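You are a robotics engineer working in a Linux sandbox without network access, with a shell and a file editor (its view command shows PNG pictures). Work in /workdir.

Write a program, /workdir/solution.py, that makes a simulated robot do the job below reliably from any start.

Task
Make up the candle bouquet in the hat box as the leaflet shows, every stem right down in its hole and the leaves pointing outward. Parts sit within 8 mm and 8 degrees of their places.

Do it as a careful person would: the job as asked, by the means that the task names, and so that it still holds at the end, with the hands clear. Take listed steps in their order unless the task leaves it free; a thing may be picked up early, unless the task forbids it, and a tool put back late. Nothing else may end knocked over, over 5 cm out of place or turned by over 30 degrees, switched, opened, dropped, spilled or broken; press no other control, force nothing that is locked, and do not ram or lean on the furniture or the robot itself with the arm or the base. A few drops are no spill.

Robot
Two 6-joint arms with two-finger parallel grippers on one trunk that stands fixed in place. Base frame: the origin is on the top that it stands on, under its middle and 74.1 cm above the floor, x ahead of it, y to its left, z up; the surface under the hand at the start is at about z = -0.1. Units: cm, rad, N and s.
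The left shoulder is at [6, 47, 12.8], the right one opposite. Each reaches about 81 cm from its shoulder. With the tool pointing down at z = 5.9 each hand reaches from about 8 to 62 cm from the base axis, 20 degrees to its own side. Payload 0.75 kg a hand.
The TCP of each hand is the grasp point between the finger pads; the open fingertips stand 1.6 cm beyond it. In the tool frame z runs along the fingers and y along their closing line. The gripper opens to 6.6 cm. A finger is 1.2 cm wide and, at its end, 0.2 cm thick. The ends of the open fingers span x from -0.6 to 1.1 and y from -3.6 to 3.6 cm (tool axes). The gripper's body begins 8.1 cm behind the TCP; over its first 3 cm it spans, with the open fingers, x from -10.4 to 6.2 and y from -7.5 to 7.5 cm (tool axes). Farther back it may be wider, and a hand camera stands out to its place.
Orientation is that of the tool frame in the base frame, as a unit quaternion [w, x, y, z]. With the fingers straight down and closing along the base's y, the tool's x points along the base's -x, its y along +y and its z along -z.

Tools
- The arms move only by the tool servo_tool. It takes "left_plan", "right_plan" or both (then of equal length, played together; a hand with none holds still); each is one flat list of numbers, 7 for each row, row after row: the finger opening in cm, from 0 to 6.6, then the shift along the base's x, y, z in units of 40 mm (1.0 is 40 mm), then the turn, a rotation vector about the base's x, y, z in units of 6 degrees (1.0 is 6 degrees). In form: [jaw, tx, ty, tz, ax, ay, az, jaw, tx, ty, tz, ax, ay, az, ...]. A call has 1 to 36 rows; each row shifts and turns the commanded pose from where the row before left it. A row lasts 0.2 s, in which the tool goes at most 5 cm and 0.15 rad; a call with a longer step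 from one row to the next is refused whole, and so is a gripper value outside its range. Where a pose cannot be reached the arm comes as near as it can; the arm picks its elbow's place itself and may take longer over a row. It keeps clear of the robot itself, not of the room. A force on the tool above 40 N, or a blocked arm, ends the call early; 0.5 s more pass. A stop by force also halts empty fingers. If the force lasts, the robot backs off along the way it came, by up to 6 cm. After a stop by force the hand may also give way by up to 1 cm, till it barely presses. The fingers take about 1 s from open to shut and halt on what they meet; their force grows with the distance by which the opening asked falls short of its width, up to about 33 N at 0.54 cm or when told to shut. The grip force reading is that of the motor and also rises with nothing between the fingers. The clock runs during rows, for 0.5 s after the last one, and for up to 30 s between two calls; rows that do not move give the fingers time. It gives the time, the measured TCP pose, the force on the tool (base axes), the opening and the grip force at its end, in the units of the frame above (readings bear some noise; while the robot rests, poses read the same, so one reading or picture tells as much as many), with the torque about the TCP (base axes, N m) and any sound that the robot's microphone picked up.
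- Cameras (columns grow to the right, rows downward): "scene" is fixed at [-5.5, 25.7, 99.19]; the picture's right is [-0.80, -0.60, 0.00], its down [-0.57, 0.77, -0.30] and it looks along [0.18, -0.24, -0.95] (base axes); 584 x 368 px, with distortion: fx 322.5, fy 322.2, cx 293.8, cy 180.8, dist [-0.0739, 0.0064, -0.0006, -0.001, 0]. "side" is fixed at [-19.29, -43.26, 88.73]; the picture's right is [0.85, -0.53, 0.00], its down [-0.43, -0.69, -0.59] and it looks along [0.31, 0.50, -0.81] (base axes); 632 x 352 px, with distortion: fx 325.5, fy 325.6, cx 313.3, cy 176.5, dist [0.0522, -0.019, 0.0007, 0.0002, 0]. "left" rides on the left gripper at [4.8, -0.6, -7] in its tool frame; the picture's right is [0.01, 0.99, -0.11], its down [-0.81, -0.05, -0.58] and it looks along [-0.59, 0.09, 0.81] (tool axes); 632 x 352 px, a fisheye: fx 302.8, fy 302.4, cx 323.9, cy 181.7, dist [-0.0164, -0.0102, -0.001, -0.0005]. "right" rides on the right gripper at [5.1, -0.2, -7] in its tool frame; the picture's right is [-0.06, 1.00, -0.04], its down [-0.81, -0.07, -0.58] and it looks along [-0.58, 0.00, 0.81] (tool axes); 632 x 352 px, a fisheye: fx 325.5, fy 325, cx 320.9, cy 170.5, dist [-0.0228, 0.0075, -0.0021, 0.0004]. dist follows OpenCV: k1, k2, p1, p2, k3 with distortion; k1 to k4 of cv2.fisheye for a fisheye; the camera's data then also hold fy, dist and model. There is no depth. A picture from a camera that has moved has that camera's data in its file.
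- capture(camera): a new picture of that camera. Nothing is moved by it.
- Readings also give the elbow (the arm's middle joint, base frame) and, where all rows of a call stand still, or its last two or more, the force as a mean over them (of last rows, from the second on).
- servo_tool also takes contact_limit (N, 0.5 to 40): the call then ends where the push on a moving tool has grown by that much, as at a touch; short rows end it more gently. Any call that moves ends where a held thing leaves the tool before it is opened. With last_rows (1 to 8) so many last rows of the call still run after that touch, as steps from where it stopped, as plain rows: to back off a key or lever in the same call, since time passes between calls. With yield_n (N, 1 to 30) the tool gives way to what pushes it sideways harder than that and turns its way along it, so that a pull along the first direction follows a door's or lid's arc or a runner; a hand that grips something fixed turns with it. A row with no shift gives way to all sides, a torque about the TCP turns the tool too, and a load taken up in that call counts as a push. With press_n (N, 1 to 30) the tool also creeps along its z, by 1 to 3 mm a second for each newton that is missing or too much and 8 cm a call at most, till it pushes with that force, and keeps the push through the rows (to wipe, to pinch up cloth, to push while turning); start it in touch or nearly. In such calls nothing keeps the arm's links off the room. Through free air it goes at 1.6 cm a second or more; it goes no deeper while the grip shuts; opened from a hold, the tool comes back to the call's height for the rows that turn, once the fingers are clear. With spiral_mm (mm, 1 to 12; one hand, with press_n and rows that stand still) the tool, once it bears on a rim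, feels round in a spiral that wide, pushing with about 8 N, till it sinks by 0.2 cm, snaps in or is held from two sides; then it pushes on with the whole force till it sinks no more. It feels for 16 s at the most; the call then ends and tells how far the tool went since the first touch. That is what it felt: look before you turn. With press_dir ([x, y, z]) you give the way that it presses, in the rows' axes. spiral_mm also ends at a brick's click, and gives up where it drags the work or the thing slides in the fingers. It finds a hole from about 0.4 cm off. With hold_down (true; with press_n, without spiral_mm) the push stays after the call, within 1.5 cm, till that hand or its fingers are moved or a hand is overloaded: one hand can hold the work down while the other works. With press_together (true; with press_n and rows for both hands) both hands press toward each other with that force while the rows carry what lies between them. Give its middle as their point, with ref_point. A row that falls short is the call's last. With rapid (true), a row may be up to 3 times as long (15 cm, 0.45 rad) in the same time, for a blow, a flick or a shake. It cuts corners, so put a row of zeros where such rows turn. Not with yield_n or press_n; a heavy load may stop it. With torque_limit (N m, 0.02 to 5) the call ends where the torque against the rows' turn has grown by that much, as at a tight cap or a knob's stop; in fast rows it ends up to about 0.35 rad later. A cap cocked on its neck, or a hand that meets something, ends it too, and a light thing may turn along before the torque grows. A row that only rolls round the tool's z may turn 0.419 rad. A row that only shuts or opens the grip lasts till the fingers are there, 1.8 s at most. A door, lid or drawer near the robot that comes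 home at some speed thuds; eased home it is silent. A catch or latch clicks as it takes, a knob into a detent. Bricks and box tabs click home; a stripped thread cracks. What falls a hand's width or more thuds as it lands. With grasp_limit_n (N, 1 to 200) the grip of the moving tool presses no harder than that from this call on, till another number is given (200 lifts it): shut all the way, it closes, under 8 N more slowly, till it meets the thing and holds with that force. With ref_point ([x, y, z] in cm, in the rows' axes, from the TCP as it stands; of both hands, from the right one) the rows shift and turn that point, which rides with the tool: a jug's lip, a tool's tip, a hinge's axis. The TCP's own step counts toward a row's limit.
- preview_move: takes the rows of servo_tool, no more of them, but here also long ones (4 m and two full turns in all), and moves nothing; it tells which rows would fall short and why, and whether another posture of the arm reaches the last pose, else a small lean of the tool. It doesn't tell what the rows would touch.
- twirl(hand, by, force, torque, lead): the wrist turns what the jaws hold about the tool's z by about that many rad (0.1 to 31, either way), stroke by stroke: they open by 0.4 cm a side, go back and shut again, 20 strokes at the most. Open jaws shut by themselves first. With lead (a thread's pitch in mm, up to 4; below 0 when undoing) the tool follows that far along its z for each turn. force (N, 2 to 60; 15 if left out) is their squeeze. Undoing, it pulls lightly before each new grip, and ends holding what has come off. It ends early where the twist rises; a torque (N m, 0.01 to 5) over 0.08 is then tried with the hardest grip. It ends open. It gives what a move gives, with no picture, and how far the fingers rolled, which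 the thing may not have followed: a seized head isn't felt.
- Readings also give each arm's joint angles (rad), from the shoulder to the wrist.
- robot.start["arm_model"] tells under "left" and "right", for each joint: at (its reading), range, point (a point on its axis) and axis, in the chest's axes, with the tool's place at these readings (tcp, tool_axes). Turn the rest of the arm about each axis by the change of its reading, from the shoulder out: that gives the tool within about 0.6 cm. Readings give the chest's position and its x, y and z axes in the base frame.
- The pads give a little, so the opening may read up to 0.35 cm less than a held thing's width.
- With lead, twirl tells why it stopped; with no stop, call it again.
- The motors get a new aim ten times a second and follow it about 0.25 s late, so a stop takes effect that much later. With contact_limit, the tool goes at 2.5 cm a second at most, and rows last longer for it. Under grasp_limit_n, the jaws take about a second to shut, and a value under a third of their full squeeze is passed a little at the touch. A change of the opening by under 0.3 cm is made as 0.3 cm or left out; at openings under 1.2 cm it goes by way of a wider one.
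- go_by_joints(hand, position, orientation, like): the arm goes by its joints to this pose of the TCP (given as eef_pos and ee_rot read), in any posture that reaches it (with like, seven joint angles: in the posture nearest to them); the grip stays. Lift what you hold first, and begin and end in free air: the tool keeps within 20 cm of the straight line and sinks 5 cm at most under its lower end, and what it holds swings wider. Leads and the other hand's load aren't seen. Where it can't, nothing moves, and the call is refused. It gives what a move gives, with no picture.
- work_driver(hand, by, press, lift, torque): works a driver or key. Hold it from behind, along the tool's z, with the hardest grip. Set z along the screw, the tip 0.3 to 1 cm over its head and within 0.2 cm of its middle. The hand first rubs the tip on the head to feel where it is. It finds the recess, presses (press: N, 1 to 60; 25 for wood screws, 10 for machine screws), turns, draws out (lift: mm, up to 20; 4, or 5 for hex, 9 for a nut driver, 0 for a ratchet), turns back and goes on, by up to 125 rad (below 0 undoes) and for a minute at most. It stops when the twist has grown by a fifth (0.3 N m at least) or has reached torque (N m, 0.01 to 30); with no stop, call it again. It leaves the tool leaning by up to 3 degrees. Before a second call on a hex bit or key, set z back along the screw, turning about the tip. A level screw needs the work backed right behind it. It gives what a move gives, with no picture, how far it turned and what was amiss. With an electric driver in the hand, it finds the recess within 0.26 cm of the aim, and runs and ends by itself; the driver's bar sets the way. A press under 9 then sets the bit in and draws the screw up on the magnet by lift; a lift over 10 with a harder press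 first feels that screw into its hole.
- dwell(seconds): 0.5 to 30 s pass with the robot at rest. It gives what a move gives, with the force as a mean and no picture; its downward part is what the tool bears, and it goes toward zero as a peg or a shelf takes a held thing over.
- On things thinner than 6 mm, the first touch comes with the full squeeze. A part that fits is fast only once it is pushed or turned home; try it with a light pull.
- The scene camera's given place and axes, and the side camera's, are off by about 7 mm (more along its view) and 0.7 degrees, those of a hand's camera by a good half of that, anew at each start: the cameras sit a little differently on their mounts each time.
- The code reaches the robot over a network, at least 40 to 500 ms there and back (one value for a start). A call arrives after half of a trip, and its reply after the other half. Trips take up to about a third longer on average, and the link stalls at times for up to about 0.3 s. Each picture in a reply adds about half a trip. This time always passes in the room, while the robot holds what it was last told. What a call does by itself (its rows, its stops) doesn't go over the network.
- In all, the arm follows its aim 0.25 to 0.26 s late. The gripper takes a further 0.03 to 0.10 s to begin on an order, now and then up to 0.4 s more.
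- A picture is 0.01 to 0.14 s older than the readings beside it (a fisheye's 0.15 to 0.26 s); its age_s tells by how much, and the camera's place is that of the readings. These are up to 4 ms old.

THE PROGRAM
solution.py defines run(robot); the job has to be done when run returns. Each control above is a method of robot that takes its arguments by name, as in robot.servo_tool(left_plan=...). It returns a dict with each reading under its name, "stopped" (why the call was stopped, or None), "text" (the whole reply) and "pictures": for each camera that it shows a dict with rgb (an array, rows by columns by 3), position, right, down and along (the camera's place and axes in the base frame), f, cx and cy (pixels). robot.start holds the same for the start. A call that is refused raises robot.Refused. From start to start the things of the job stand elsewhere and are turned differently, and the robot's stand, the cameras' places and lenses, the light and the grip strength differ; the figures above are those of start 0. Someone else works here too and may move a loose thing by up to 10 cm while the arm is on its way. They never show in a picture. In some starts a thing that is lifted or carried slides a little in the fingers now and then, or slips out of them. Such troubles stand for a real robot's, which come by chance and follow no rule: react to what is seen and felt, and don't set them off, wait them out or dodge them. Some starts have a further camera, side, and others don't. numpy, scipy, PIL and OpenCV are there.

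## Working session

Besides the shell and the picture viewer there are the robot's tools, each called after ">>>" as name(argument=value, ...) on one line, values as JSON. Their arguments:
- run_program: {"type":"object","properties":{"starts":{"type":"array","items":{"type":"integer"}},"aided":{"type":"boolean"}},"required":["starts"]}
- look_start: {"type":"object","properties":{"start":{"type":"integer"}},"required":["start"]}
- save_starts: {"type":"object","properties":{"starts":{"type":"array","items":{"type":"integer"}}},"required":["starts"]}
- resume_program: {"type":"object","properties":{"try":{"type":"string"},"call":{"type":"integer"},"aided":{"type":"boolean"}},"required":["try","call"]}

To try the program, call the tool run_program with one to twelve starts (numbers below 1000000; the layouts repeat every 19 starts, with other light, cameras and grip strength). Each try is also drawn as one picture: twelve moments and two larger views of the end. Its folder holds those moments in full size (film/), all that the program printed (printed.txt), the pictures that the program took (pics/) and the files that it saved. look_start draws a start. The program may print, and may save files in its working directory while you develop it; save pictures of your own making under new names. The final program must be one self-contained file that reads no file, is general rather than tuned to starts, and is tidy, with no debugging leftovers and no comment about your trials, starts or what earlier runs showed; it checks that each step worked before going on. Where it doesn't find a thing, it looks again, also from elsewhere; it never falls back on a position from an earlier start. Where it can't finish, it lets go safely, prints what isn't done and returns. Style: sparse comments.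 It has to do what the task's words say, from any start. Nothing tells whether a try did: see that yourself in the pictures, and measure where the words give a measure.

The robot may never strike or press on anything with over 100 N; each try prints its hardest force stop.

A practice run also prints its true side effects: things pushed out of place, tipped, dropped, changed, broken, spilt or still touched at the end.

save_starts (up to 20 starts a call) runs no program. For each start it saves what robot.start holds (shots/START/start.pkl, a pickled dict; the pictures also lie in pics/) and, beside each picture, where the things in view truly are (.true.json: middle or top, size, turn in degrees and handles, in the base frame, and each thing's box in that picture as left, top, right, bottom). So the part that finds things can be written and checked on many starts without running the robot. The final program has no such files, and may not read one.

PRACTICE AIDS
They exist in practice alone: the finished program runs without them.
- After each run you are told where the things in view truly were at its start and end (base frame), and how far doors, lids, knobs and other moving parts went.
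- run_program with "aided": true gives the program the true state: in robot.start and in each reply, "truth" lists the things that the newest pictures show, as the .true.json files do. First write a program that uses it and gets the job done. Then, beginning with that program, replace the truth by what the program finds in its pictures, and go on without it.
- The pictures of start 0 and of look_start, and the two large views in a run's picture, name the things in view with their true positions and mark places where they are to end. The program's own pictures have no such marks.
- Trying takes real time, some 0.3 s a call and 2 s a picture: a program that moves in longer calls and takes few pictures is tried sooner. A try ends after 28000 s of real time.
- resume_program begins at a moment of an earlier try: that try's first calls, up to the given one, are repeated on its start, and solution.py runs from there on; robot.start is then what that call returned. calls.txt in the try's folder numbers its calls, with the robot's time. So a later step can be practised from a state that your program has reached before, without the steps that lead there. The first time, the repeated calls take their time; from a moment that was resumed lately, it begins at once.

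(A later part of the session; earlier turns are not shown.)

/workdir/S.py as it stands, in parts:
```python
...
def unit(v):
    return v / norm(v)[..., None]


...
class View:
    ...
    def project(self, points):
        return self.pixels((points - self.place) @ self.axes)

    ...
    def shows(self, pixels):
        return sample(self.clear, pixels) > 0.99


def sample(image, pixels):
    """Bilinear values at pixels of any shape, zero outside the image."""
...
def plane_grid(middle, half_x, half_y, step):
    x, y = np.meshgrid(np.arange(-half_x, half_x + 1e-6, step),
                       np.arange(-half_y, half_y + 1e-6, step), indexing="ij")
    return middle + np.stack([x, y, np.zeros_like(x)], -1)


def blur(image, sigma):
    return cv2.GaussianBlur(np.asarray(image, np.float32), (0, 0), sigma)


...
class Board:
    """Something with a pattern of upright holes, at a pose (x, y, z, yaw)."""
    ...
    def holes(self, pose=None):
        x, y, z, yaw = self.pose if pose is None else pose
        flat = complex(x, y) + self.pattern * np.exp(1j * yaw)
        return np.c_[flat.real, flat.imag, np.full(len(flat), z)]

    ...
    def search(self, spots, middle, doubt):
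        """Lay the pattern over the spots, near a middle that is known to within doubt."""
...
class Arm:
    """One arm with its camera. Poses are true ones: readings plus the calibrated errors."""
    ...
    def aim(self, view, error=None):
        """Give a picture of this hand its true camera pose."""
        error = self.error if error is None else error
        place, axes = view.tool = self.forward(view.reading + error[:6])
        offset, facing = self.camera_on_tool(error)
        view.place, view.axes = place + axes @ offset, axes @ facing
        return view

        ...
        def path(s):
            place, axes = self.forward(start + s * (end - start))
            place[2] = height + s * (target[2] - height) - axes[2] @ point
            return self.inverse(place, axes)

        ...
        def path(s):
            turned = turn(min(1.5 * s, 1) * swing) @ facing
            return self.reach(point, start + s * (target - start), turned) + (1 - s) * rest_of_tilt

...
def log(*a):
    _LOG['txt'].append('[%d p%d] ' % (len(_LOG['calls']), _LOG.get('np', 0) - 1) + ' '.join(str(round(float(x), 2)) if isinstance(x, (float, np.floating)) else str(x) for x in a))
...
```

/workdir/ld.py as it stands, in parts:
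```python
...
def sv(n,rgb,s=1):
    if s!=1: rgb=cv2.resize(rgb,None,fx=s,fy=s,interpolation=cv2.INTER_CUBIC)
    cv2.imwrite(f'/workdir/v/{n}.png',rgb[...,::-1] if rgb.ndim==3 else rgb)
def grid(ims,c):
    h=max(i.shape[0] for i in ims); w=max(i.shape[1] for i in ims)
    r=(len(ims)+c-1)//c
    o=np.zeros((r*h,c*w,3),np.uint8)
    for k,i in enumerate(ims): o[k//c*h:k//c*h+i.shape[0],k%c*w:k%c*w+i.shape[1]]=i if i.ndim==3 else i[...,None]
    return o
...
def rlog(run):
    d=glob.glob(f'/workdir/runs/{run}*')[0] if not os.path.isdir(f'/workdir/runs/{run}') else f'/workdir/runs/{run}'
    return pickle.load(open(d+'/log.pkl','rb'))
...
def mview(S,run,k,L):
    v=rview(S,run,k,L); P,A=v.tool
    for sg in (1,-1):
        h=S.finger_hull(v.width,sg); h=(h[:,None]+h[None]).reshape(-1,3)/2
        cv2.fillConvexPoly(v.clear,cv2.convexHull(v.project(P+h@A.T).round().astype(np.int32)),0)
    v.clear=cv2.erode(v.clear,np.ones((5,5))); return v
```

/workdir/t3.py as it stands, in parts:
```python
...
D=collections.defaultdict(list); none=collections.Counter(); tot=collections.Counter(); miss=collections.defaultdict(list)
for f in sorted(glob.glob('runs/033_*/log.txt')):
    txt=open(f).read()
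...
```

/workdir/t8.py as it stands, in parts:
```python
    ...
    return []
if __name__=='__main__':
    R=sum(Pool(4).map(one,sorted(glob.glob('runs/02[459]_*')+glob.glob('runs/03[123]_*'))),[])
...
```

>>> run_program(starts=[201402,212803,224204,235608,247012,258413,269815,281216,292617,304000,315406,326818])

```text
start 201402: the program ran to its end; ended at 1074 s after 581 calls; force stops 0; side effects: none; picture: runs/034_start201402/film.png
truly, at the start (base frame, cm): hat box middle [20.5, 3.2, 3.0], turned -60.0 degrees; wax leaf middle [1.2, 26.4, 4.7], turned -177.0 degrees; wax leaf middle [1.7, 18.4, 4.7], turned -177.0 degrees; wax leaf middle [8.2, 26.8, 4.7], turned -177.0 degrees; wax leaf middle [2.9, -22.7, 4.7], turned -171.0 degrees; wax leaf middle [4.1, -30.6, 4.7], turned -171.0 degrees; stem rosebud middle [10.9, 19.0, 5.6], turned 93.0 degrees; stem rosebud middle [17.3, 27.4, 5.6], turned -160.0 degrees; stem rosebud middle [11.8, -21.2, 5.6], turned -155.0 degrees; stem rosebud middle [13.0, -29.2, 5.6], turned -102.0 degrees; stem rosebud middle [18.8, -20.4, 5.6], turned -49.0 degrees; stem rose middle [17.9, 19.5, 6.7], turned 93.0 degrees; stem rose middle [24.3, 27.9, 6.7], turned 146.0 degrees; stem rose middle [24.6, 19.9, 6.7], turned -161.0 degrees; stem rose middle [19.9, -28.2, 6.7], turned -102.0 degrees; stem rose middle [27.0, -27.0, 6.7], turned -18.0 degrees
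truly, at the end (base frame, cm): hat box middle [20.4, 3.0, 3.0], turned -60.0 degrees; wax leaf middle [29.3, 8.2, 6.9], turned 31.0 degrees; wax leaf middle [16.1, -6.5, 6.9], turned -116.0 degrees; wax leaf middle [10.0, 4.1, 6.9], turned 174.0 degrees; wax leaf middle [28.0, -4.0, 6.9], turned -45.0 degrees; wax leaf middle [18.1, 13.1, 6.9], turned 105.0 degrees; stem rosebud middle [14.3, 8.3, 7.8], turned 123.0 degrees; stem rosebud middle [23.6, 10.3, 7.8], turned -141.0 degrees; stem rosebud middle [13.3, -1.1, 7.8], turned 151.0 degrees; stem rosebud middle [22.1, -4.8, 7.8], turned 82.0 degrees; stem rosebud middle [28.4, 2.3, 7.8], turned 56.0 degrees; stem rose middle [15.3, 3.6, 8.9], turned 159.0 degrees; stem rose middle [25.0, 5.7, 8.9], turned 39.0 degrees; stem rose middle [19.2, 8.2, 8.9], turned 164.0 degrees; stem rose middle [18.2, -1.9, 8.9], turned -30.0 degrees; stem rose middle [24.1, -0.4, 8.9], turned 81.0 degrees
Every stem is in its hole.

start 212803: the program ran to its end; ended at 1039 s after 560 calls; force stops 0; side effects: none; picture: runs/034_start212803/film.png
truly, at the start (base frame, cm): hat box middle [18.5, -6.0, 3.1], turned -89.0 degrees; wax leaf middle [-2.7, 27.0, 4.7], turned -169.0 degrees; wax leaf middle [-1.2, 19.1, 4.7], turned -169.0 degrees; wax leaf middle [4.1, 28.3, 4.7], turned -169.0 degrees; wax leaf middle [-0.5, -23.3, 4.7], turned 179.0 degrees; wax leaf middle [-0.6, -31.3, 4.7], turned 179.0 degrees; stem rosebud middle [7.6, 20.9, 5.7], turned 101.0 degrees; stem rosebud middle [13.1, 30.1, 5.7], turned 154.0 degrees; stem rosebud middle [8.6, -23.6, 5.7], turned 159.0 degrees; stem rosebud middle [8.6, -31.5, 5.7], turned -112.0 degrees; stem rosebud middle [15.6, -23.7, 5.7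], turned -53.0 degrees; stem rose middle [14.7, 22.3, 6.8], turned 89.0 degrees; stem rose middle [20.0, 31.5, 6.8], turned 174.0 degrees; stem rose middle [21.3, 23.6, 6.8], turned -170.0 degrees; stem rose middle [15.4, -31.6, 6.8], turned -112.0 degrees; stem rose middle [22.4, -31.8, 6.8], turned -59.0 degrees
truly, at the end (base frame, cm): hat box middle [18.5, -5.9, 3.1], turned -90.0 degrees; wax leaf middle [21.7, 4.0, 6.9], turned 71.0 degrees; wax leaf middle [10.0, 0.1, 6.9], turned 145.0 degrees; wax leaf middle [28.9, -5.7, 6.9], turned 3.0 degrees; wax leaf middle [10.1, -12.0, 6.9], turned -147.0 degrees; wax leaf middle [21.8, -15.8, 6.9], turned -71.0 degrees; stem rosebud middle [15.9, 1.7, 7.9], turned 124.0 degrees; stem rosebud middle [24.9, -1.1, 7.9], turned -73.0 degrees; stem rosebud middle [25.0, -10.6, 7.9], turned -84.0 degrees; stem rosebud middle [15.9, -13.7, 7.9], turned 24.0 degrees; stem rosebud middle [10.3, -6.0, 7.9], turned -128.0 degrees; stem rose middle [20.1, -1.1, 9.0], turned 29.0 degrees; stem rose middle [23.8, -5.7, 9.0], turned -151.0 degrees; stem rose middle [14.1, -2.8, 9.0], turned -141.0 degrees; stem rose middle [20.1, -10.8, 9.0], turned 88.0 degrees; stem rose middle [14.2, -8.9, 9.0], turned -172.0 degrees
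Every stem is in its hole.

start 224204: the program ran to its end; ended at 994 s after 565 calls; force stops 0; side effects: none; picture: runs/034_start224204/film.png
truly, at the start (base frame, cm): hat box middle [19.5, -5.0, 2.7], turned -86.0 degrees; wax leaf middle [7.2, 26.9, 4.3], turned 172.0 degrees; wax leaf middle [6.0, 19.0, 4.3], turned 171.0 degrees; wax leaf middle [14.1, 25.9, 4.3], turned 172.0 degrees; wax leaf middle [-0.2, -24.2, 4.3], turned 175.0 degrees; wax leaf middle [-0.9, -32.2, 4.3], turned 175.0 degrees; stem rosebud middle [14.9, 17.6, 5.3], turned 82.0 degrees; stem rosebud middle [23.1, 24.4, 5.3], turned 135.0 degrees; stem rosebud middle [8.9, -25.1, 5.3], turned -119.0 degrees; stem rosebud middle [8.1, -33.0, 5.3], turned -116.0 degrees; stem rosebud middle [15.9, -25.6, 5.3], turned -34.0 degrees; stem rose middle [21.8, 16.5, 6.4], turned 81.0 degrees; stem rose middle [30.1, 23.6, 6.4], turned 135.0 degrees; stem rose middle [28.9, 15.5, 6.4], turned -172.0 degrees; stem rose middle [15.0, -33.5, 6.4], turned -90.0 degrees; stem rose middle [22.0, -34.4, 6.4], turned -44.0 degrees
truly, at the end (base frame, cm): hat box middle [19.5, -5.0, 2.7], turned -86.0 degrees; wax leaf middle [10.7, 0.5, 6.6], turned 148.0 degrees; wax leaf middle [29.8, -4.4, 6.6], turned 2.0 degrees; wax leaf middle [22.0, 5.1, 6.6], turned 76.0 degrees; wax leaf middle [11.5, -11.7, 6.6], turned -139.0 degrees; wax leaf middle [23.4, -14.7, 6.6], turned -67.0 degrees; stem rosebud middle [25.6, 0.2, 7.5], turned 9.0 degrees; stem rosebud middle [16.4, 2.5, 7.5], turned 122.0 degrees; stem rosebud middle [11.5, -5.5, 7.5], turned -109.0 degrees; stem rosebud middle [17.4, -13.0, 7.5], turned 25.0 degrees; stem rosebud middle [26.4, -9.4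, 7.5], turned 104.0 degrees; stem rose middle [24.5, -4.6, 8.6], turned 4.0 degrees; stem rose middle [14.9, -2.3, 8.6], turned 140.0 degrees; stem rose middle [20.8, -0.2, 8.6], turned 137.0 degrees; stem rose middle [15.4, -8.5, 8.6], turned 46.0 degrees; stem rose middle [21.3, -9.7, 8.6], turned -121.0 degrees
Every stem is in its hole.

start 235608: the program ran to its end; ended at 993 s after 602 calls; force stops 0; side effects: none; picture: runs/034_start235608/film.png
truly, at the start (base frame, cm): hat box middle [20.0, -1.5, 3.1], turned -115.0 degrees; wax leaf middle [2.0, 27.9, 4.7], turned -178.0 degrees; wax leaf middle [2.3, 19.9, 4.7], turned -178.0 degrees; wax leaf middle [9.0, 28.2, 4.7], turned -178.0 degrees; wax leaf middle [-0.1, -21.8, 4.7], turned 169.0 degrees; wax leaf middle [-1.6, -29.6, 4.7], turned 169.0 degrees; stem rosebud middle [11.5, 20.3, 5.7], turned 105.0 degrees; stem rosebud middle [18.1, 28.5, 5.7], turned 106.0 degrees; stem rosebud middle [8.8, -23.6, 5.7], turned 151.0 degrees; stem rosebud middle [7.4, -31.3, 5.7], turned -83.0 degrees; stem rosebud middle [15.6, -24.9, 5.7], turned -60.0 degrees; stem rose middle [18.5, 20.7, 6.8], turned 92.0 degrees; stem rose middle [25.1, 29.0, 6.8], turned 145.0 degrees; stem rose middle [25.3, 20.9, 6.8], turned -162.0 degrees; stem rose middle [14.0, -32.7, 6.8], turned -108.0 degrees; stem rose middle [20.9, -34.0, 6.8], turned -69.0 degrees
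truly, at the end (base frame, cm): hat box middle [19.9, -1.6, 3.1], turned -115.0 degrees; wax leaf middle [18.5, -12.0, 6.9], turned -98.0 degrees; wax leaf middle [9.7, -3.5, 6.9], turned -172.0 degrees; wax leaf middle [27.0, 6.0, 6.9], turned 49.0 degrees; wax leaf middle [14.9, 7.5, 6.9], turned 118.0 degrees; wax leaf middle [29.3, -6.0, 6.9], turned -22.0 degrees; stem rosebud middle [20.9, 6.5, 7.9], turned 81.0 degrees; stem rosebud middle [27.7, -0.1, 7.9], turned -95.0 degrees; stem rosebud middle [12.5, 1.9, 7.9], turned -12.0 degrees; stem rosebud middle [14.3, -7.6, 7.9], turned 34.0 degrees; stem rosebud middle [23.9, -8.9, 7.9], turned -49.0 degrees; stem rose middle [14.7, -2.5, 9.0], turned 160.0 degrees; stem rose middle [17.4, 2.8, 9.0], turned 127.0 degrees; stem rose middle [23.5, 2.3, 9.0], turned 108.0 degrees; stem rose middle [19.2, -6.7, 9.0], turned 121.0 degrees; stem rose middle [24.5, -3.8, 9.0], turned -112.0 degrees
Every stem is in its hole.

start 247012: the program ran to its end; ended at 1000 s after 570 calls; force stops 0; side effects: none; picture: runs/034_start247012/film.png
truly, at the start (base frame, cm): hat box middle [17.1, 4.5, 2.6], turned -82.0 degrees; wax leaf middle [-4.4, 29.2, 4.3], turned -175.0 degrees; wax leaf middle [-3.7, 21.2, 4.3], turned -175.0 degrees; wax leaf middle [2.6, 29.8, 4.3], turned -175.0 degrees; wax leaf middle [-1.5, -22.4, 4.3], turned -177.0 degrees; wax leaf middle [-1.2, -30.4, 4.3], turned -178.0 degrees; stem rosebud middle [5.6, 22.1, 5.2], turned 83.0 degrees; stem rosebud middle [11.7, 30.7, 5.2], turned 148.0 degrees; stem rosebud middle [7.5, -22.0, 5.2], turned -146.0 degrees; stem rosebud middle [7.7, -30.1, 5.2], turned -135.0 degrees; stem rosebud middle [14.7, -21.9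, 5.2], turned -28.0 degrees; stem rose middle [12.5, 22.7, 6.3], turned 113.0 degrees; stem rose middle [18.7, 31.4, 6.3], turned 148.0 degrees; stem rose middle [19.3, 23.3, 6.3], turned -159.0 degrees; stem rose middle [14.7, -30.0, 6.3], turned -109.0 degrees; stem rose middle [21.8, -29.9, 6.3], turned -54.0 degrees
truly, at the end (base frame, cm): hat box middle [17.0, 4.5, 2.6], turned -82.0 degrees; wax leaf middle [21.6, -4.8, 6.5], turned -64.0 degrees; wax leaf middle [7.8, 9.4, 6.5], turned 152.0 degrees; wax leaf middle [18.9, 14.7, 6.5], turned 79.0 degrees; wax leaf middle [9.5, -2.6, 6.5], turned -139.0 degrees; wax leaf middle [27.3, 5.9, 6.5], turned 8.0 degrees; stem rosebud middle [22.8, 10.2, 7.4], turned 31.0 degrees; stem rosebud middle [13.4, 11.7, 7.4], turned 9.0 degrees; stem rosebud middle [15.5, -3.4, 7.4], turned -158.0 degrees; stem rosebud middle [24.1, 0.6, 7.4], turned 136.0 degrees; stem rosebud middle [9.0, 3.3, 7.4], turned -97.0 degrees; stem rose middle [17.9, 9.6, 8.5], turned 53.0 degrees; stem rose middle [12.6, 6.9, 8.5], turned 24.0 degrees; stem rose middle [22.3, 5.2, 8.5], turned 83.0 degrees; stem rose middle [19.2, 0.0, 8.5], turned 96.0 degrees; stem rose middle [13.2, 0.8, 8.5], turned 2.0 degrees
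Every stem is in its hole.

start 258413: the program ran to its end; ended at 1017 s after 552 calls; force stops 0; side effects: none; picture: runs/034_start258413/film.png
truly, at the start (base frame, cm): hat box middle [18.0, -0.4, 2.9], turned -83.0 degrees; wax leaf middle [1.9, 27.7, 4.6], turned -177.0 degrees; wax leaf middle [2.4, 19.7, 4.6], turned -177.0 degrees; wax leaf middle [8.9, 28.1, 4.6], turned -177.0 degrees; wax leaf middle [4.2, -20.5, 4.6], turned 177.0 degrees; wax leaf middle [3.8, -28.5, 4.6], turned 177.0 degrees; stem rosebud middle [11.6, 20.3, 5.5], turned 93.0 degrees; stem rosebud middle [17.9, 28.5, 5.5], turned 179.0 degrees; stem rosebud middle [13.3, -20.8, 5.5], turned 167.0 degrees; stem rosebud middle [12.8, -29.0, 5.5], turned -114.0 degrees; stem rosebud middle [20.2, -21.4, 5.5], turned -57.0 degrees; stem rose middle [18.6, 20.7, 6.6], turned 93.0 degrees; stem rose middle [25.0, 28.8, 6.6], turned 175.0 degrees; stem rose middle [25.3, 21.1, 6.6], turned -161.0 degrees; stem rose middle [19.8, -29.3, 6.6], turned -114.0 degrees; stem rose middle [26.8, -29.8, 6.6], turned -53.0 degrees
truly, at the end (base frame, cm): hat box middle [18.1, -0.6, 2.9], turned -84.0 degrees; wax leaf middle [22.3, -10.1, 6.8], turned -67.0 degrees; wax leaf middle [28.4, 0.6, 6.8], turned 8.0 degrees; wax leaf middle [10.3, -7.5, 6.8], turned -141.0 degrees; wax leaf middle [9.0, 4.6, 6.8], turned 151.0 degrees; wax leaf middle [20.1, 9.6, 6.8], turned 81.0 degrees; stem rosebud middle [24.0, 4.8, 7.7], turned 27.0 degrees; stem rosebud middle [14.7, 6.9, 7.7], turned 71.0 degrees; stem rosebud middle [10.1, -1.5, 7.7], turned 103.0 degrees; stem rosebud middle [16.4, -8.4, 7.7], turned 29.0 degrees; stem rosebud middle [25.0, -4.6, 7.7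], turned 37.0 degrees; stem rose middle [13.5, 2.2, 8.8], turned 136.0 degrees; stem rose middle [23.1, 0.0, 8.8], turned 50.0 degrees; stem rose middle [19.2, 4.7, 8.8], turned 139.0 degrees; stem rose middle [14.3, -4.0, 8.8], turned 156.0 degrees; stem rose middle [20.0, -5.4, 8.8], turned 19.0 degrees
Every stem is in its hole.

start 269815: the program ran to its end; ended at 865 s after 556 calls; force stops 0; side effects: none; picture: runs/034_start269815/film.png
truly, at the start (base frame, cm): hat box middle [21.4, 3.4, 2.8], turned -80.0 degrees; wax leaf middle [-0.1, 28.9, 4.4], turned -165.0 degrees; wax leaf middle [1.9, 21.2, 4.4], turned -165.0 degrees; wax leaf middle [6.6, 30.7, 4.4], turned -165.0 degrees; wax leaf middle [3.5, -20.6, 4.4], turned -172.0 degrees; wax leaf middle [4.6, -28.5, 4.4], turned -172.0 degrees; stem rosebud middle [10.8, 23.6, 5.4], turned 105.0 degrees; stem rosebud middle [15.5, 33.1, 5.4], turned 158.0 degrees; stem rosebud middle [12.6, -19.4, 5.4], turned -114.0 degrees; stem rosebud middle [13.4, -27.2, 5.4], turned -125.0 degrees; stem rosebud middle [19.4, -18.4, 5.4], turned -50.0 degrees; stem rose middle [17.4, 25.4, 6.5], turned 75.0 degrees; stem rose middle [22.2, 34.9, 6.5], turned 158.0 degrees; stem rose middle [24.4, 27.0, 6.5], turned 174.0 degrees; stem rose middle [20.4, -26.2, 6.5], turned -103.0 degrees; stem rose middle [27.4, -25.4, 6.5], turned -50.0 degrees
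truly, at the end (base frame, cm): hat box middle [21.3, 3.3, 2.8], turned -80.0 degrees; wax leaf middle [22.8, 13.5, 6.6], turned 81.0 degrees; wax leaf middle [12.0, 7.8, 6.6], turned 153.0 degrees; wax leaf middle [31.6, 4.9, 6.6], turned 8.0 degrees; wax leaf middle [26.1, -6.0, 6.6], turned -64.0 degrees; wax leaf middle [14.1, -4.2, 6.6], turned -135.0 degrees; stem rosebud middle [26.9, 9.0, 7.6], turned 1.0 degrees; stem rosebud middle [17.6, 10.4, 7.6], turned -53.0 degrees; stem rosebud middle [13.2, 1.8, 7.6], turned 174.0 degrees; stem rosebud middle [20.2, -4.6, 7.6], turned 158.0 degrees; stem rosebud middle [28.6, -0.4, 7.6], turned 37.0 degrees; stem rose middle [22.1, 8.6, 8.7], turned -7.0 degrees; stem rose middle [16.8, 5.6, 8.7], turned -35.0 degrees; stem rose middle [26.3, 4.1, 8.7], turned 51.0 degrees; stem rose middle [17.6, -0.6, 8.7], turned -111.0 degrees; stem rose middle [23.8, -1.5, 8.7], turned 30.0 degrees
Every stem is in its hole.

start 281216: the program ran to its end; ended at 878 s after 556 calls; force stops 0; side effects: none; picture: runs/034_start281216/film.png
truly, at the start (base frame, cm): hat box middle [19.9, -1.0, 2.8], turned -103.0 degrees; wax leaf middle [5.6, 26.6, 4.4], turned 180.0 degrees; wax leaf middle [5.6, 18.6, 4.4], turned 180.0 degrees; wax leaf middle [12.6, 26.6, 4.4], turned 180.0 degrees; wax leaf middle [-0.8, -18.2, 4.4], turned 174.0 degrees; wax leaf middle [-1.7, -26.1, 4.4], turned 175.0 degrees; stem rosebud middle [14.8, 18.7, 5.4], turned 82.0 degrees; stem rosebud middle [21.7, 26.5, 5.4], turned 143.0 degrees; stem rosebud middle [8.2, -19.1, 5.4], turned -170.0 degrees; stem rosebud middle [7.3, -27.1, 5.4], turned -117.0 degrees; stem rosebud middle [15.1, -20.0, 5.4], turned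 -64.0 degrees; stem rose middle [21.6, 18.6, 6.5], turned 90.0 degrees; stem rose middle [28.8, 26.6, 6.5], turned 143.0 degrees; stem rose middle [28.6, 18.6, 6.5], turned -165.0 degrees; stem rose middle [14.2, -27.8, 6.5], turned -135.0 degrees; stem rose middle [21.2, -28.8, 6.5], turned -64.0 degrees
truly, at the end (base frame, cm): hat box middle [19.8, -1.0, 2.8], turned -103.0 degrees; wax leaf middle [25.2, 7.9, 6.6], turned 59.0 degrees; wax leaf middle [29.9, -3.4, 6.6], turned -12.0 degrees; wax leaf middle [10.2, -5.0, 6.6], turned -157.0 degrees; wax leaf middle [13.0, 6.9, 6.6], turned 132.0 degrees; wax leaf middle [20.6, -11.3, 6.6], turned -86.0 degrees; stem rosebud middle [27.1, 2.2, 7.6], turned 2.0 degrees; stem rosebud middle [19.1, 7.0, 7.6], turned 104.0 degrees; stem rosebud middle [15.6, -8.0, 7.6], turned 165.0 degrees; stem rosebud middle [25.0, -7.0, 7.6], turned 170.0 degrees; stem rosebud middle [11.8, 0.9, 7.6], turned -147.0 degrees; stem rose middle [22.6, 3.6, 8.7], turned 29.0 degrees; stem rose middle [14.8, -3.0, 8.7], turned -148.0 degrees; stem rose middle [16.5, 2.9, 8.7], turned -169.0 degrees; stem rose middle [20.2, -6.0, 8.7], turned 101.0 degrees; stem rose middle [25.0, -2.2, 8.7], turned 93.0 degrees
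Every stem is in its hole.

start 292617: the program ran to its end; ended at 864 s after 561 calls; force stops 0; side effects: none; picture: runs/034_start292617/film.png
truly, at the start (base frame, cm): hat box middle [18.0, -2.9, 3.0], turned -104.0 degrees; wax leaf middle [1.8, 29.2, 4.6], turned 171.0 degrees; wax leaf middle [0.6, 21.3, 4.6], turned 171.0 degrees; wax leaf middle [8.8, 28.1, 4.6], turned 171.0 degrees; wax leaf middle [0.1, -21.7, 4.6], turned 174.0 degrees; wax leaf middle [-0.7, -29.7, 4.6], turned 174.0 degrees; stem rosebud middle [9.4, 19.8, 5.6], turned 112.0 degrees; stem rosebud middle [17.8, 26.8, 5.6], turned 134.0 degrees; stem rosebud middle [9.1, -22.6, 5.6], turned -173.0 degrees; stem rosebud middle [8.5, -30.7, 5.6], turned -174.0 degrees; stem rosebud middle [16.1, -23.5, 5.6], turned -64.0 degrees; stem rose middle [16.6, 18.9, 6.7], turned 62.0 degrees; stem rose middle [24.7, 25.7, 6.7], turned 134.0 degrees; stem rose middle [23.3, 17.8, 6.7], turned 164.0 degrees; stem rose middle [15.2, -31.4, 6.7], turned -106.0 degrees; stem rose middle [22.1, -32.2, 6.7], turned -64.0 degrees
truly, at the end (base frame, cm): hat box middle [17.9, -2.9, 3.0], turned -104.0 degrees; wax leaf middle [28.0, -5.4, 6.8], turned -12.0 degrees; wax leaf middle [8.3, -6.9, 6.8], turned -157.0 degrees; wax leaf middle [11.1, 4.9, 6.8], turned 132.0 degrees; wax leaf middle [23.4, 5.9, 6.8], turned 58.0 degrees; wax leaf middle [18.5, -13.3, 6.8], turned -89.0 degrees; stem rosebud middle [25.2, 0.1, 7.8], turned 38.0 degrees; stem rosebud middle [17.3, 5.0, 7.8], turned 48.0 degrees; stem rosebud middle [23.1, -9.0, 7.8], turned -86.0 degrees; stem rosebud middle [13.5, -9.9, 7.8], turned 11.0 degrees; stem rosebud middle [9.9, -1.0, 7.8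], turned -149.0 degrees; stem rose middle [20.6, 1.6, 8.9], turned 11.0 degrees; stem rose middle [14.6, 1.2, 8.9], turned 139.0 degrees; stem rose middle [12.9, -5.0, 8.9], turned -120.0 degrees; stem rose middle [18.2, -8.0, 8.9], turned 84.0 degrees; stem rose middle [22.7, -4.2, 8.9], turned -57.0 degrees
Every stem is in its hole.

start 304000: the program ran to its end; ended at 867 s after 567 calls; force stops 0; side effects: none; picture: runs/034_start304000/film.png
truly, at the start (base frame, cm): hat box middle [19.3, 0.1, 3.3], turned -95.0 degrees; wax leaf middle [2.5, 25.4, 5.0], turned -180.0 degrees; wax leaf middle [2.5, 17.4, 5.0], turned -180.0 degrees; wax leaf middle [9.5, 25.4, 5.0], turned -180.0 degrees; wax leaf middle [0.7, -21.7, 5.0], turned 175.0 degrees; wax leaf middle [0.0, -29.7, 5.0], turned 175.0 degrees; stem rosebud middle [11.6, 17.4, 5.9], turned 60.0 degrees; stem rosebud middle [18.6, 25.4, 6.0], turned 101.0 degrees; stem rosebud middle [9.7, -22.4, 6.0], turned -169.0 degrees; stem rosebud middle [8.9, -30.4, 5.9], turned -143.0 degrees; stem rosebud middle [16.7, -23.2, 6.0], turned -63.0 degrees; stem rose middle [23.9, -23.7, 7.0], turned 86.0 degrees; stem rose middle [25.6, 25.7, 7.1], turned 143.0 degrees; stem rose middle [25.5, 17.6, 7.1], turned -164.0 degrees; stem rose middle [15.8, -31.1, 7.0], turned -111.0 degrees; stem rose middle [22.9, -31.9, 7.0], turned -58.0 degrees
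truly, at the end (base frame, cm): hat box middle [19.3, 0.1, 3.3], turned -96.0 degrees; wax leaf middle [11.5, 7.0, 7.2], turned 138.0 degrees; wax leaf middle [10.3, -5.1, 7.2], turned -148.0 degrees; wax leaf middle [29.6, -1.0, 7.2], turned -5.0 degrees; wax leaf middle [21.4, -10.1, 7.2], turned -78.0 degrees; wax leaf middle [23.4, 9.6, 7.2], turned 69.0 degrees; stem rosebud middle [26.2, 4.1, 8.2], turned -15.0 degrees; stem rosebud middle [17.6, 8.1, 8.2], turned 84.0 degrees; stem rosebud middle [25.2, -5.3, 8.2], turned -146.0 degrees; stem rosebud middle [16.0, -7.2, 8.2], turned 48.0 degrees; stem rosebud middle [11.1, 0.9, 8.2], turned -140.0 degrees; stem rose middle [24.3, -0.5, 9.2], turned -155.0 degrees; stem rose middle [21.4, 5.0, 9.3], turned 75.0 degrees; stem rose middle [15.4, 3.7, 9.3], turned -146.0 degrees; stem rose middle [14.8, -2.5, 9.3], turned 13.0 degrees; stem rose middle [20.3, -5.1, 9.3], turned -101.0 degrees
Every stem is in its hole.

start 315406: the program ran to its end; ended at 881 s after 571 calls; force stops 0; side effects: none; picture: runs/034_start315406/film.png
truly, at the start (base frame, cm): hat box middle [19.7, -3.0, 2.5], turned -78.0 degrees; wax leaf middle [7.1, 29.5, 4.2], turned 174.0 degrees; wax leaf middle [6.3, 21.5, 4.2], turned 175.0 degrees; wax leaf middle [14.0, 28.8, 4.2], turned 175.0 degrees; wax leaf middle [1.5, -20.1, 4.2], turned 177.0 degrees; wax leaf middle [1.1, -28.1, 4.2], turned 177.0 degrees; stem rosebud middle [15.3, 20.7, 5.1], turned 85.0 degrees; stem rosebud middle [23.1, 27.8, 5.1], turned 138.0 degrees; stem rosebud middle [10.5, -20.5, 5.1], turned -167.0 degrees; stem rosebud middle [10.0, -28.5, 5.1], turned -108.0 degrees; stem rosebud middle [17.5, -21.0, 5.1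], turned -74.0 degrees; stem rose middle [22.2, 19.9, 6.2], turned 85.0 degrees; stem rose middle [30.1, 27.4, 6.2], turned 138.0 degrees; stem rose middle [29.4, 19.2, 6.2], turned -169.0 degrees; stem rose middle [17.0, -28.9, 6.2], turned -114.0 degrees; stem rose middle [24.0, -29.4, 6.2], turned -61.0 degrees
truly, at the end (base frame, cm): hat box middle [19.6, -3.0, 2.5], turned -78.0 degrees; wax leaf middle [29.8, -0.9, 6.4], turned 10.0 degrees; wax leaf middle [20.7, 7.3, 6.4], turned 85.0 degrees; wax leaf middle [10.2, 1.3, 6.4], turned 154.0 degrees; wax leaf middle [12.7, -10.7, 6.4], turned -132.0 degrees; wax leaf middle [24.9, -12.0, 6.4], turned -59.0 degrees; stem rosebud middle [15.6, 4.1, 7.3], turned 87.0 degrees; stem rosebud middle [25.2, 3.1, 7.3], turned 59.0 degrees; stem rosebud middle [11.7, -4.7, 7.3], turned 117.0 degrees; stem rosebud middle [18.8, -10.9, 7.3], turned 54.0 degrees; stem rosebud middle [27.1, -6.4, 7.3], turned 15.0 degrees; stem rose middle [20.3, 2.0, 8.4], turned 39.0 degrees; stem rose middle [24.6, -1.9, 8.4], turned 4.0 degrees; stem rose middle [14.8, -0.8, 8.4], turned -143.0 degrees; stem rose middle [22.2, -7.4, 8.4], turned 162.0 degrees; stem rose middle [16.1, -6.8, 8.4], turned -56.0 degrees
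Every stem is in its hole.

start 326818: the program ran to its end; ended at 964 s after 567 calls; force stops 0; side effects: none; picture: runs/034_start326818/film.png
truly, at the start (base frame, cm): hat box middle [20.4, -0.2, 2.6], turned -92.0 degrees; wax leaf middle [-1.0, 23.7, 4.3], turned -180.0 degrees; wax leaf middle [-0.9, 15.7, 4.3], turned -180.0 degrees; wax leaf middle [6.0, 23.8, 4.3], turned -180.0 degrees; wax leaf middle [-0.3, -23.2, 4.3], turned -177.0 degrees; wax leaf middle [0.0, -31.2, 4.3], turned -177.0 degrees; stem rosebud middle [8.3, 15.8, 5.2], turned 64.0 degrees; stem rosebud middle [15.2, 24.0, 5.2], turned 122.0 degrees; stem rosebud middle [8.6, -22.7, 5.2], turned -141.0 degrees; stem rosebud middle [9.0, -30.8, 5.2], turned -108.0 degrees; stem rosebud middle [15.7, -22.5, 5.2], turned -55.0 degrees; stem rose middle [22.5, -22.1, 6.3], turned 76.0 degrees; stem rose middle [22.2, 24.1, 6.3], turned 143.0 degrees; stem rose middle [22.1, 16.0, 6.3], turned -151.0 degrees; stem rose middle [16.0, -30.4, 6.3], turned -108.0 degrees; stem rose middle [23.0, -30.2, 6.3], turned -55.0 degrees
truly, at the end (base frame, cm): hat box middle [20.3, -0.1, 2.6], turned -93.0 degrees; wax leaf middle [12.2, 6.3, 6.5], turned 142.0 degrees; wax leaf middle [11.7, -5.9, 6.5], turned -145.0 degrees; wax leaf middle [30.7, -0.5, 6.5], turned 0.0 degrees; wax leaf middle [23.0, -10.2, 6.5], turned -76.0 degrees; wax leaf middle [23.9, 9.6, 6.5], turned 71.0 degrees; stem rosebud middle [18.1, 7.8, 7.4], turned 80.0 degrees; stem rosebud middle [27.2, 4.4, 7.4], turned 66.0 degrees; stem rosebud middle [26.7, -5.3, 7.4], turned -50.0 degrees; stem rosebud middle [17.4, -7.6, 7.4], turned 92.0 degrees; stem rosebud middle [12.1, 0.3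, 7.4], turned -120.0 degrees; stem rose middle [25.6, -0.3, 8.5], turned -154.0 degrees; stem rose middle [22.0, 4.8, 8.5], turned 92.0 degrees; stem rose middle [16.1, 3.2, 8.5], turned -130.0 degrees; stem rose middle [16.1, -2.9, 8.5], turned 27.0 degrees; stem rose middle [21.7, -5.1, 8.5], turned 1.0 degrees
Every stem is in its hole.
```

```bash
cd /workdir; cat > t9.py <<'E'
import S,glob,numpy as np,os
from ld import *
from multiprocessing import Pool
np.set_printoptions(suppress=True,precision=2)
def one(d):
    run=os.path.basename(d); L=rlog(run); n=L['np']
    V=[mview(S,run,k,L) for k in range(n-10,n)]
    side=V[0].side
    box=[a[4] for tag,k,a in L['obj'] if tag=='tip'][-1]
    T=[]
    for v in V:
        l=np.log(v.rgb.sum(2)+30); T.append(S.blur(l,1.0)-S.blur(l,4))
    best=[]
    for z in np.arange(9.0,13.0,0.1):
        g=S.plane_grid(box[:3]+z*S.UP,1.0,1.0,0.05).reshape(-1,3)
        P=[S.sample(t,v.project(g)) for t,v in zip(T,V) if v.shows(v.project(g)).mean()>0.95]
        P=[S.unit(p-p.mean()) for p in P]
        c=[P[i]@P[j] for i in range(len(P)) for j in range(i) if i-j<=3]
        best.append((np.mean(c) if len(c)>2 else -1,z))
    return run,np.array(max(best))
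if __name__=='__main__':
    print('expected crown',13.7-3.4)
    for r in Pool(4).map(one,sorted(glob.glob('runs/033_*'))): print(*r)
    o=[]
    for d in sorted(glob.glob('runs/034_*')):
        i=cv2.imread(sorted(glob.glob(d+'/film/*'))[-1])[...,::-1][20:340,190:510].copy(); cv2.putText(i,d[14:],(2,14),0,.5,(255,255,0),1); o.append(i)
    sv('a',grid(o,4),1.2)
E
python t9.py
```

```text
expected crown 10.299999999999999
033_start108 [ 0.38 11.1 ]
033_start110 [ 0.47 11.1 ]
033_start116 [ 0.29 11.1 ]
033_start117 [ 0.37 11.1 ]
033_start118 [ 0.4 11.1]
033_start120 [ 0.36 11.2 ]
033_start127 [ 0.36 11.1 ]
033_start131 [ 0.28 11.1 ]
033_start142 [ 0.38 10.9 ]
033_start151 [ 0.4 11.1]
033_start154 [ 0.45 11.2 ]
033_start33 [ 0.35 11.2 ]
```

View /workdir/v/a.png

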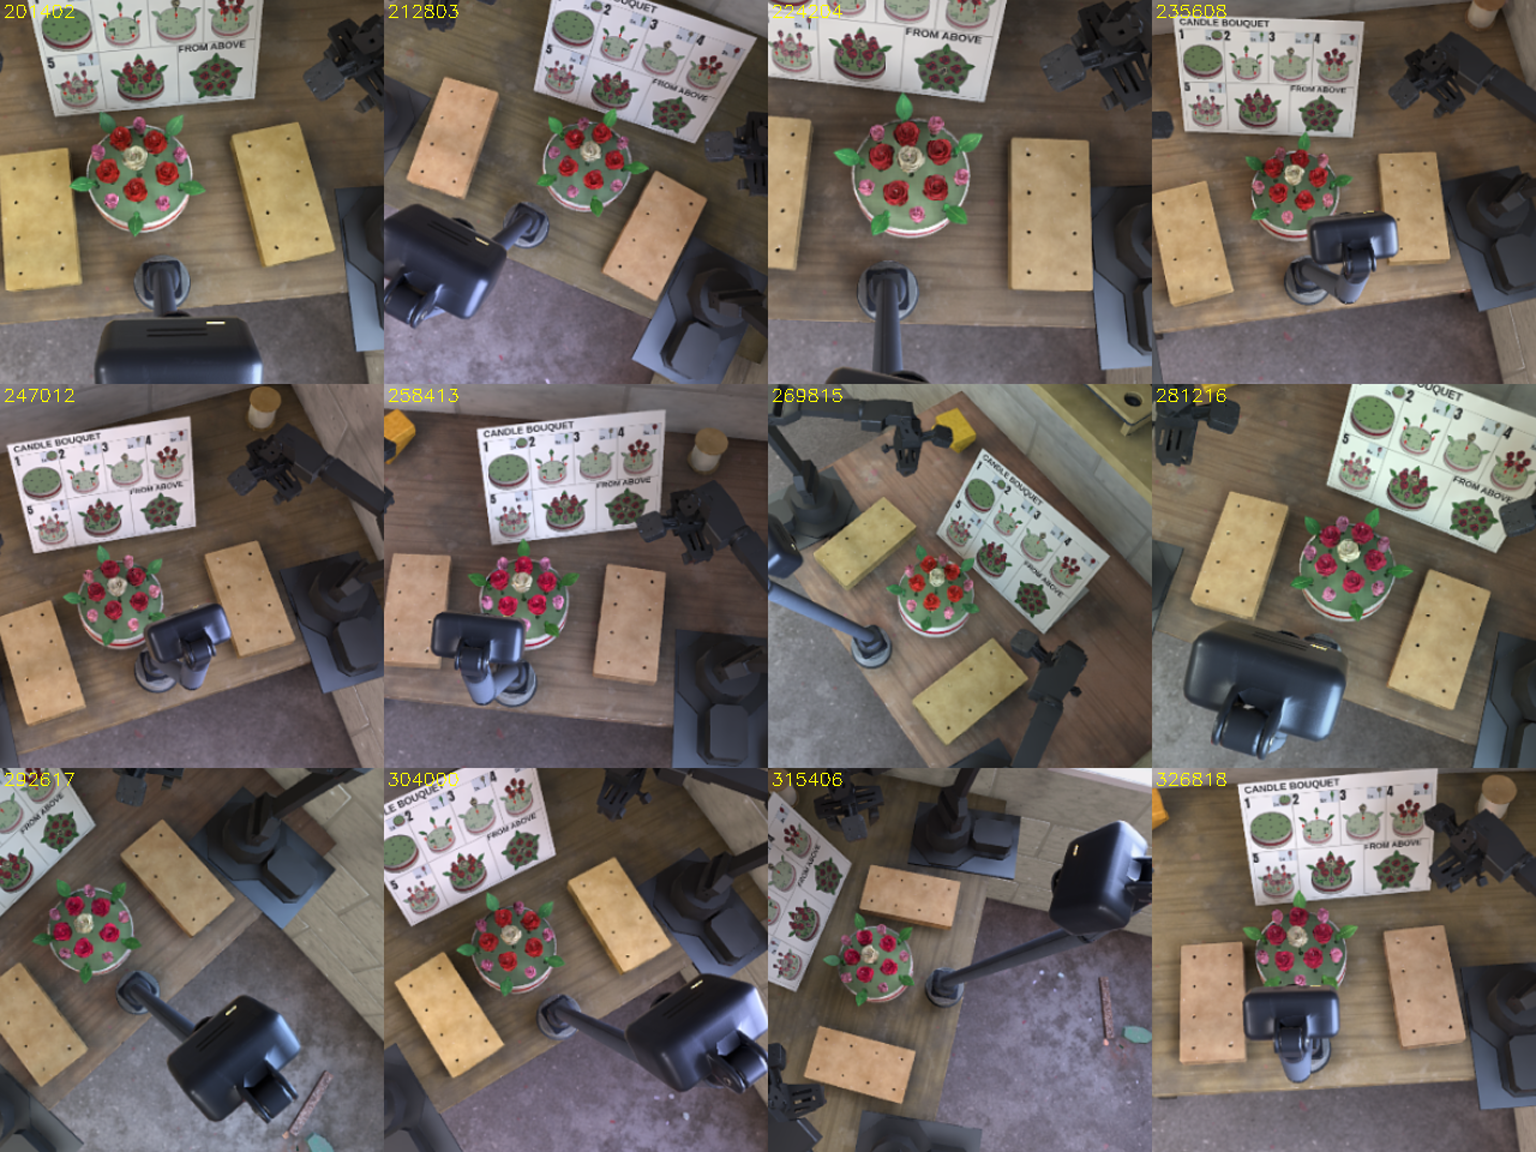

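```bash
cd /workdir; cat > t10.py <<'E'
import S,glob,numpy as np,os,re
from ld import *
from multiprocessing import Pool
np.set_printoptions(suppress=True,precision=2)
def crown(V,hole,lo,hi):
    T=[]
    for v in V:
        l=np.log(v.rgb.sum(2)+30); T.append(S.blur(l,1.0)-S.blur(l,4))
    best=[]
    for z in np.arange(lo,hi,0.1):
        g=S.plane_grid(hole+z*S.UP,1.0,1.0,0.05).reshape(-1,3)
        P=[S.sample(t,v.project(g)) for t,v in zip(T,V) if v.shows(v.project(g)).mean()>0.95]
        P=[S.unit(p-p.mean()) for p in P]
        c=[P[i]@P[j] for i in range(len(P)) for j in range(i) if i-j<=3]
        best.append((np.mean(c) if len(c)>2 else -1,z))
    return np.array(max(best))
def one(d):
    run=os.path.basename(d); L=rlog(run); n=L['np']
    V=[mview(S,run,k,L) for k in range(n-10,n)]
    box=S.Board(S.BOX_HOLES,0,None,[a[4] for tag,k,a in L['obj'] if tag=='tip'][-1])
    side,slot=re.search(r'MOVE white rose (\w+) slot (\d)',open(d+'/log.txt').read()).groups()
    k,a=[(k,a) for tag,k,a in L['obj'] if tag=='cal' and a[0]==side][-1]
    class R: start=L['start']
    arm=S.Arm(R,side); arm.error=a[1]
    W=[arm.aim(mview(S,run,j,L)) for j in range(k-4,k+1)]
    rack=S.Board(S.RACK_HOLES,0,None,a[3])
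    s2=int(re.search(r'MOVE red rose %s slot (\d)'%side,open(d+'/log.txt').read())[1])
    return run,'white box',crown(V,box.holes()[0],9,13),'rack',crown(W,rack.holes()[int(slot)],9,13),' red box',crown(V,box.holes()[1],7,11),'rack',crown(W,rack.holes()[s2],7,11)
if __name__=='__main__':
    for r in Pool(4).map(one,sorted(glob.glob('runs/033_*'))): print(*r)
E
python t10.py; cmp solution.py old/solution_034_final.py && cmp solution.py runs/034_start326818/solution.py && echo same
```

```text
033_start108 white box [ 0.38 11.1 ] rack [-1.  12.9]  red box [0.2 8.8] rack [0.41 9.1 ]
033_start110 white box [ 0.47 11.1 ] rack [ 0.57 11.5 ]  red box [0.18 8.8 ] rack [0.4 9.2]
033_start116 white box [ 0.29 11.1 ] rack [-1.  12.9]  red box [0.31 8.8 ] rack [0.42 9.1 ]
033_start117 white box [ 0.37 11.1 ] rack [ 0.2 11.2]  red box [0.18 8.7 ] rack [0.45 9.1 ]
033_start118 white box [ 0.4 11.1] rack [ 0.5 11.4]  red box [0.3 8.8] rack [0.43 9.1 ]
033_start120 white box [ 0.36 11.2 ] rack [-1.  12.9]  red box [0.19 8.8 ] rack [0.43 9.1 ]
033_start127 white box [ 0.36 11.1 ] rack [ 0.51 11.4 ]  red box [0.18 8.8 ] rack [0.34 9.1 ]
033_start131 white box [ 0.28 11.1 ] rack [ 0.53 11.3 ]  red box [0.25 8.6 ] rack [0.42 9.  ]
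033_start142 white box [ 0.38 10.9 ] rack [ 0.58 11.6 ]  red box [0.26 8.8 ] rack [0.44 9.3 ]
033_start151 white box [ 0.4 11.1] rack [ 0.45 11.5 ]  red box [0.41 8.7 ] rack [0.5 9.1]
033_start154 white box [ 0.45 11.2 ] rack [-1.  12.9]  red box [0.24 8.7 ] rack [0.42 9.  ]
033_start33 white box [ 0.35 11.2 ] rack [0.03 9.8 ]  red box [0.35 8.8 ] rack [0.33 9.2 ]
same
```

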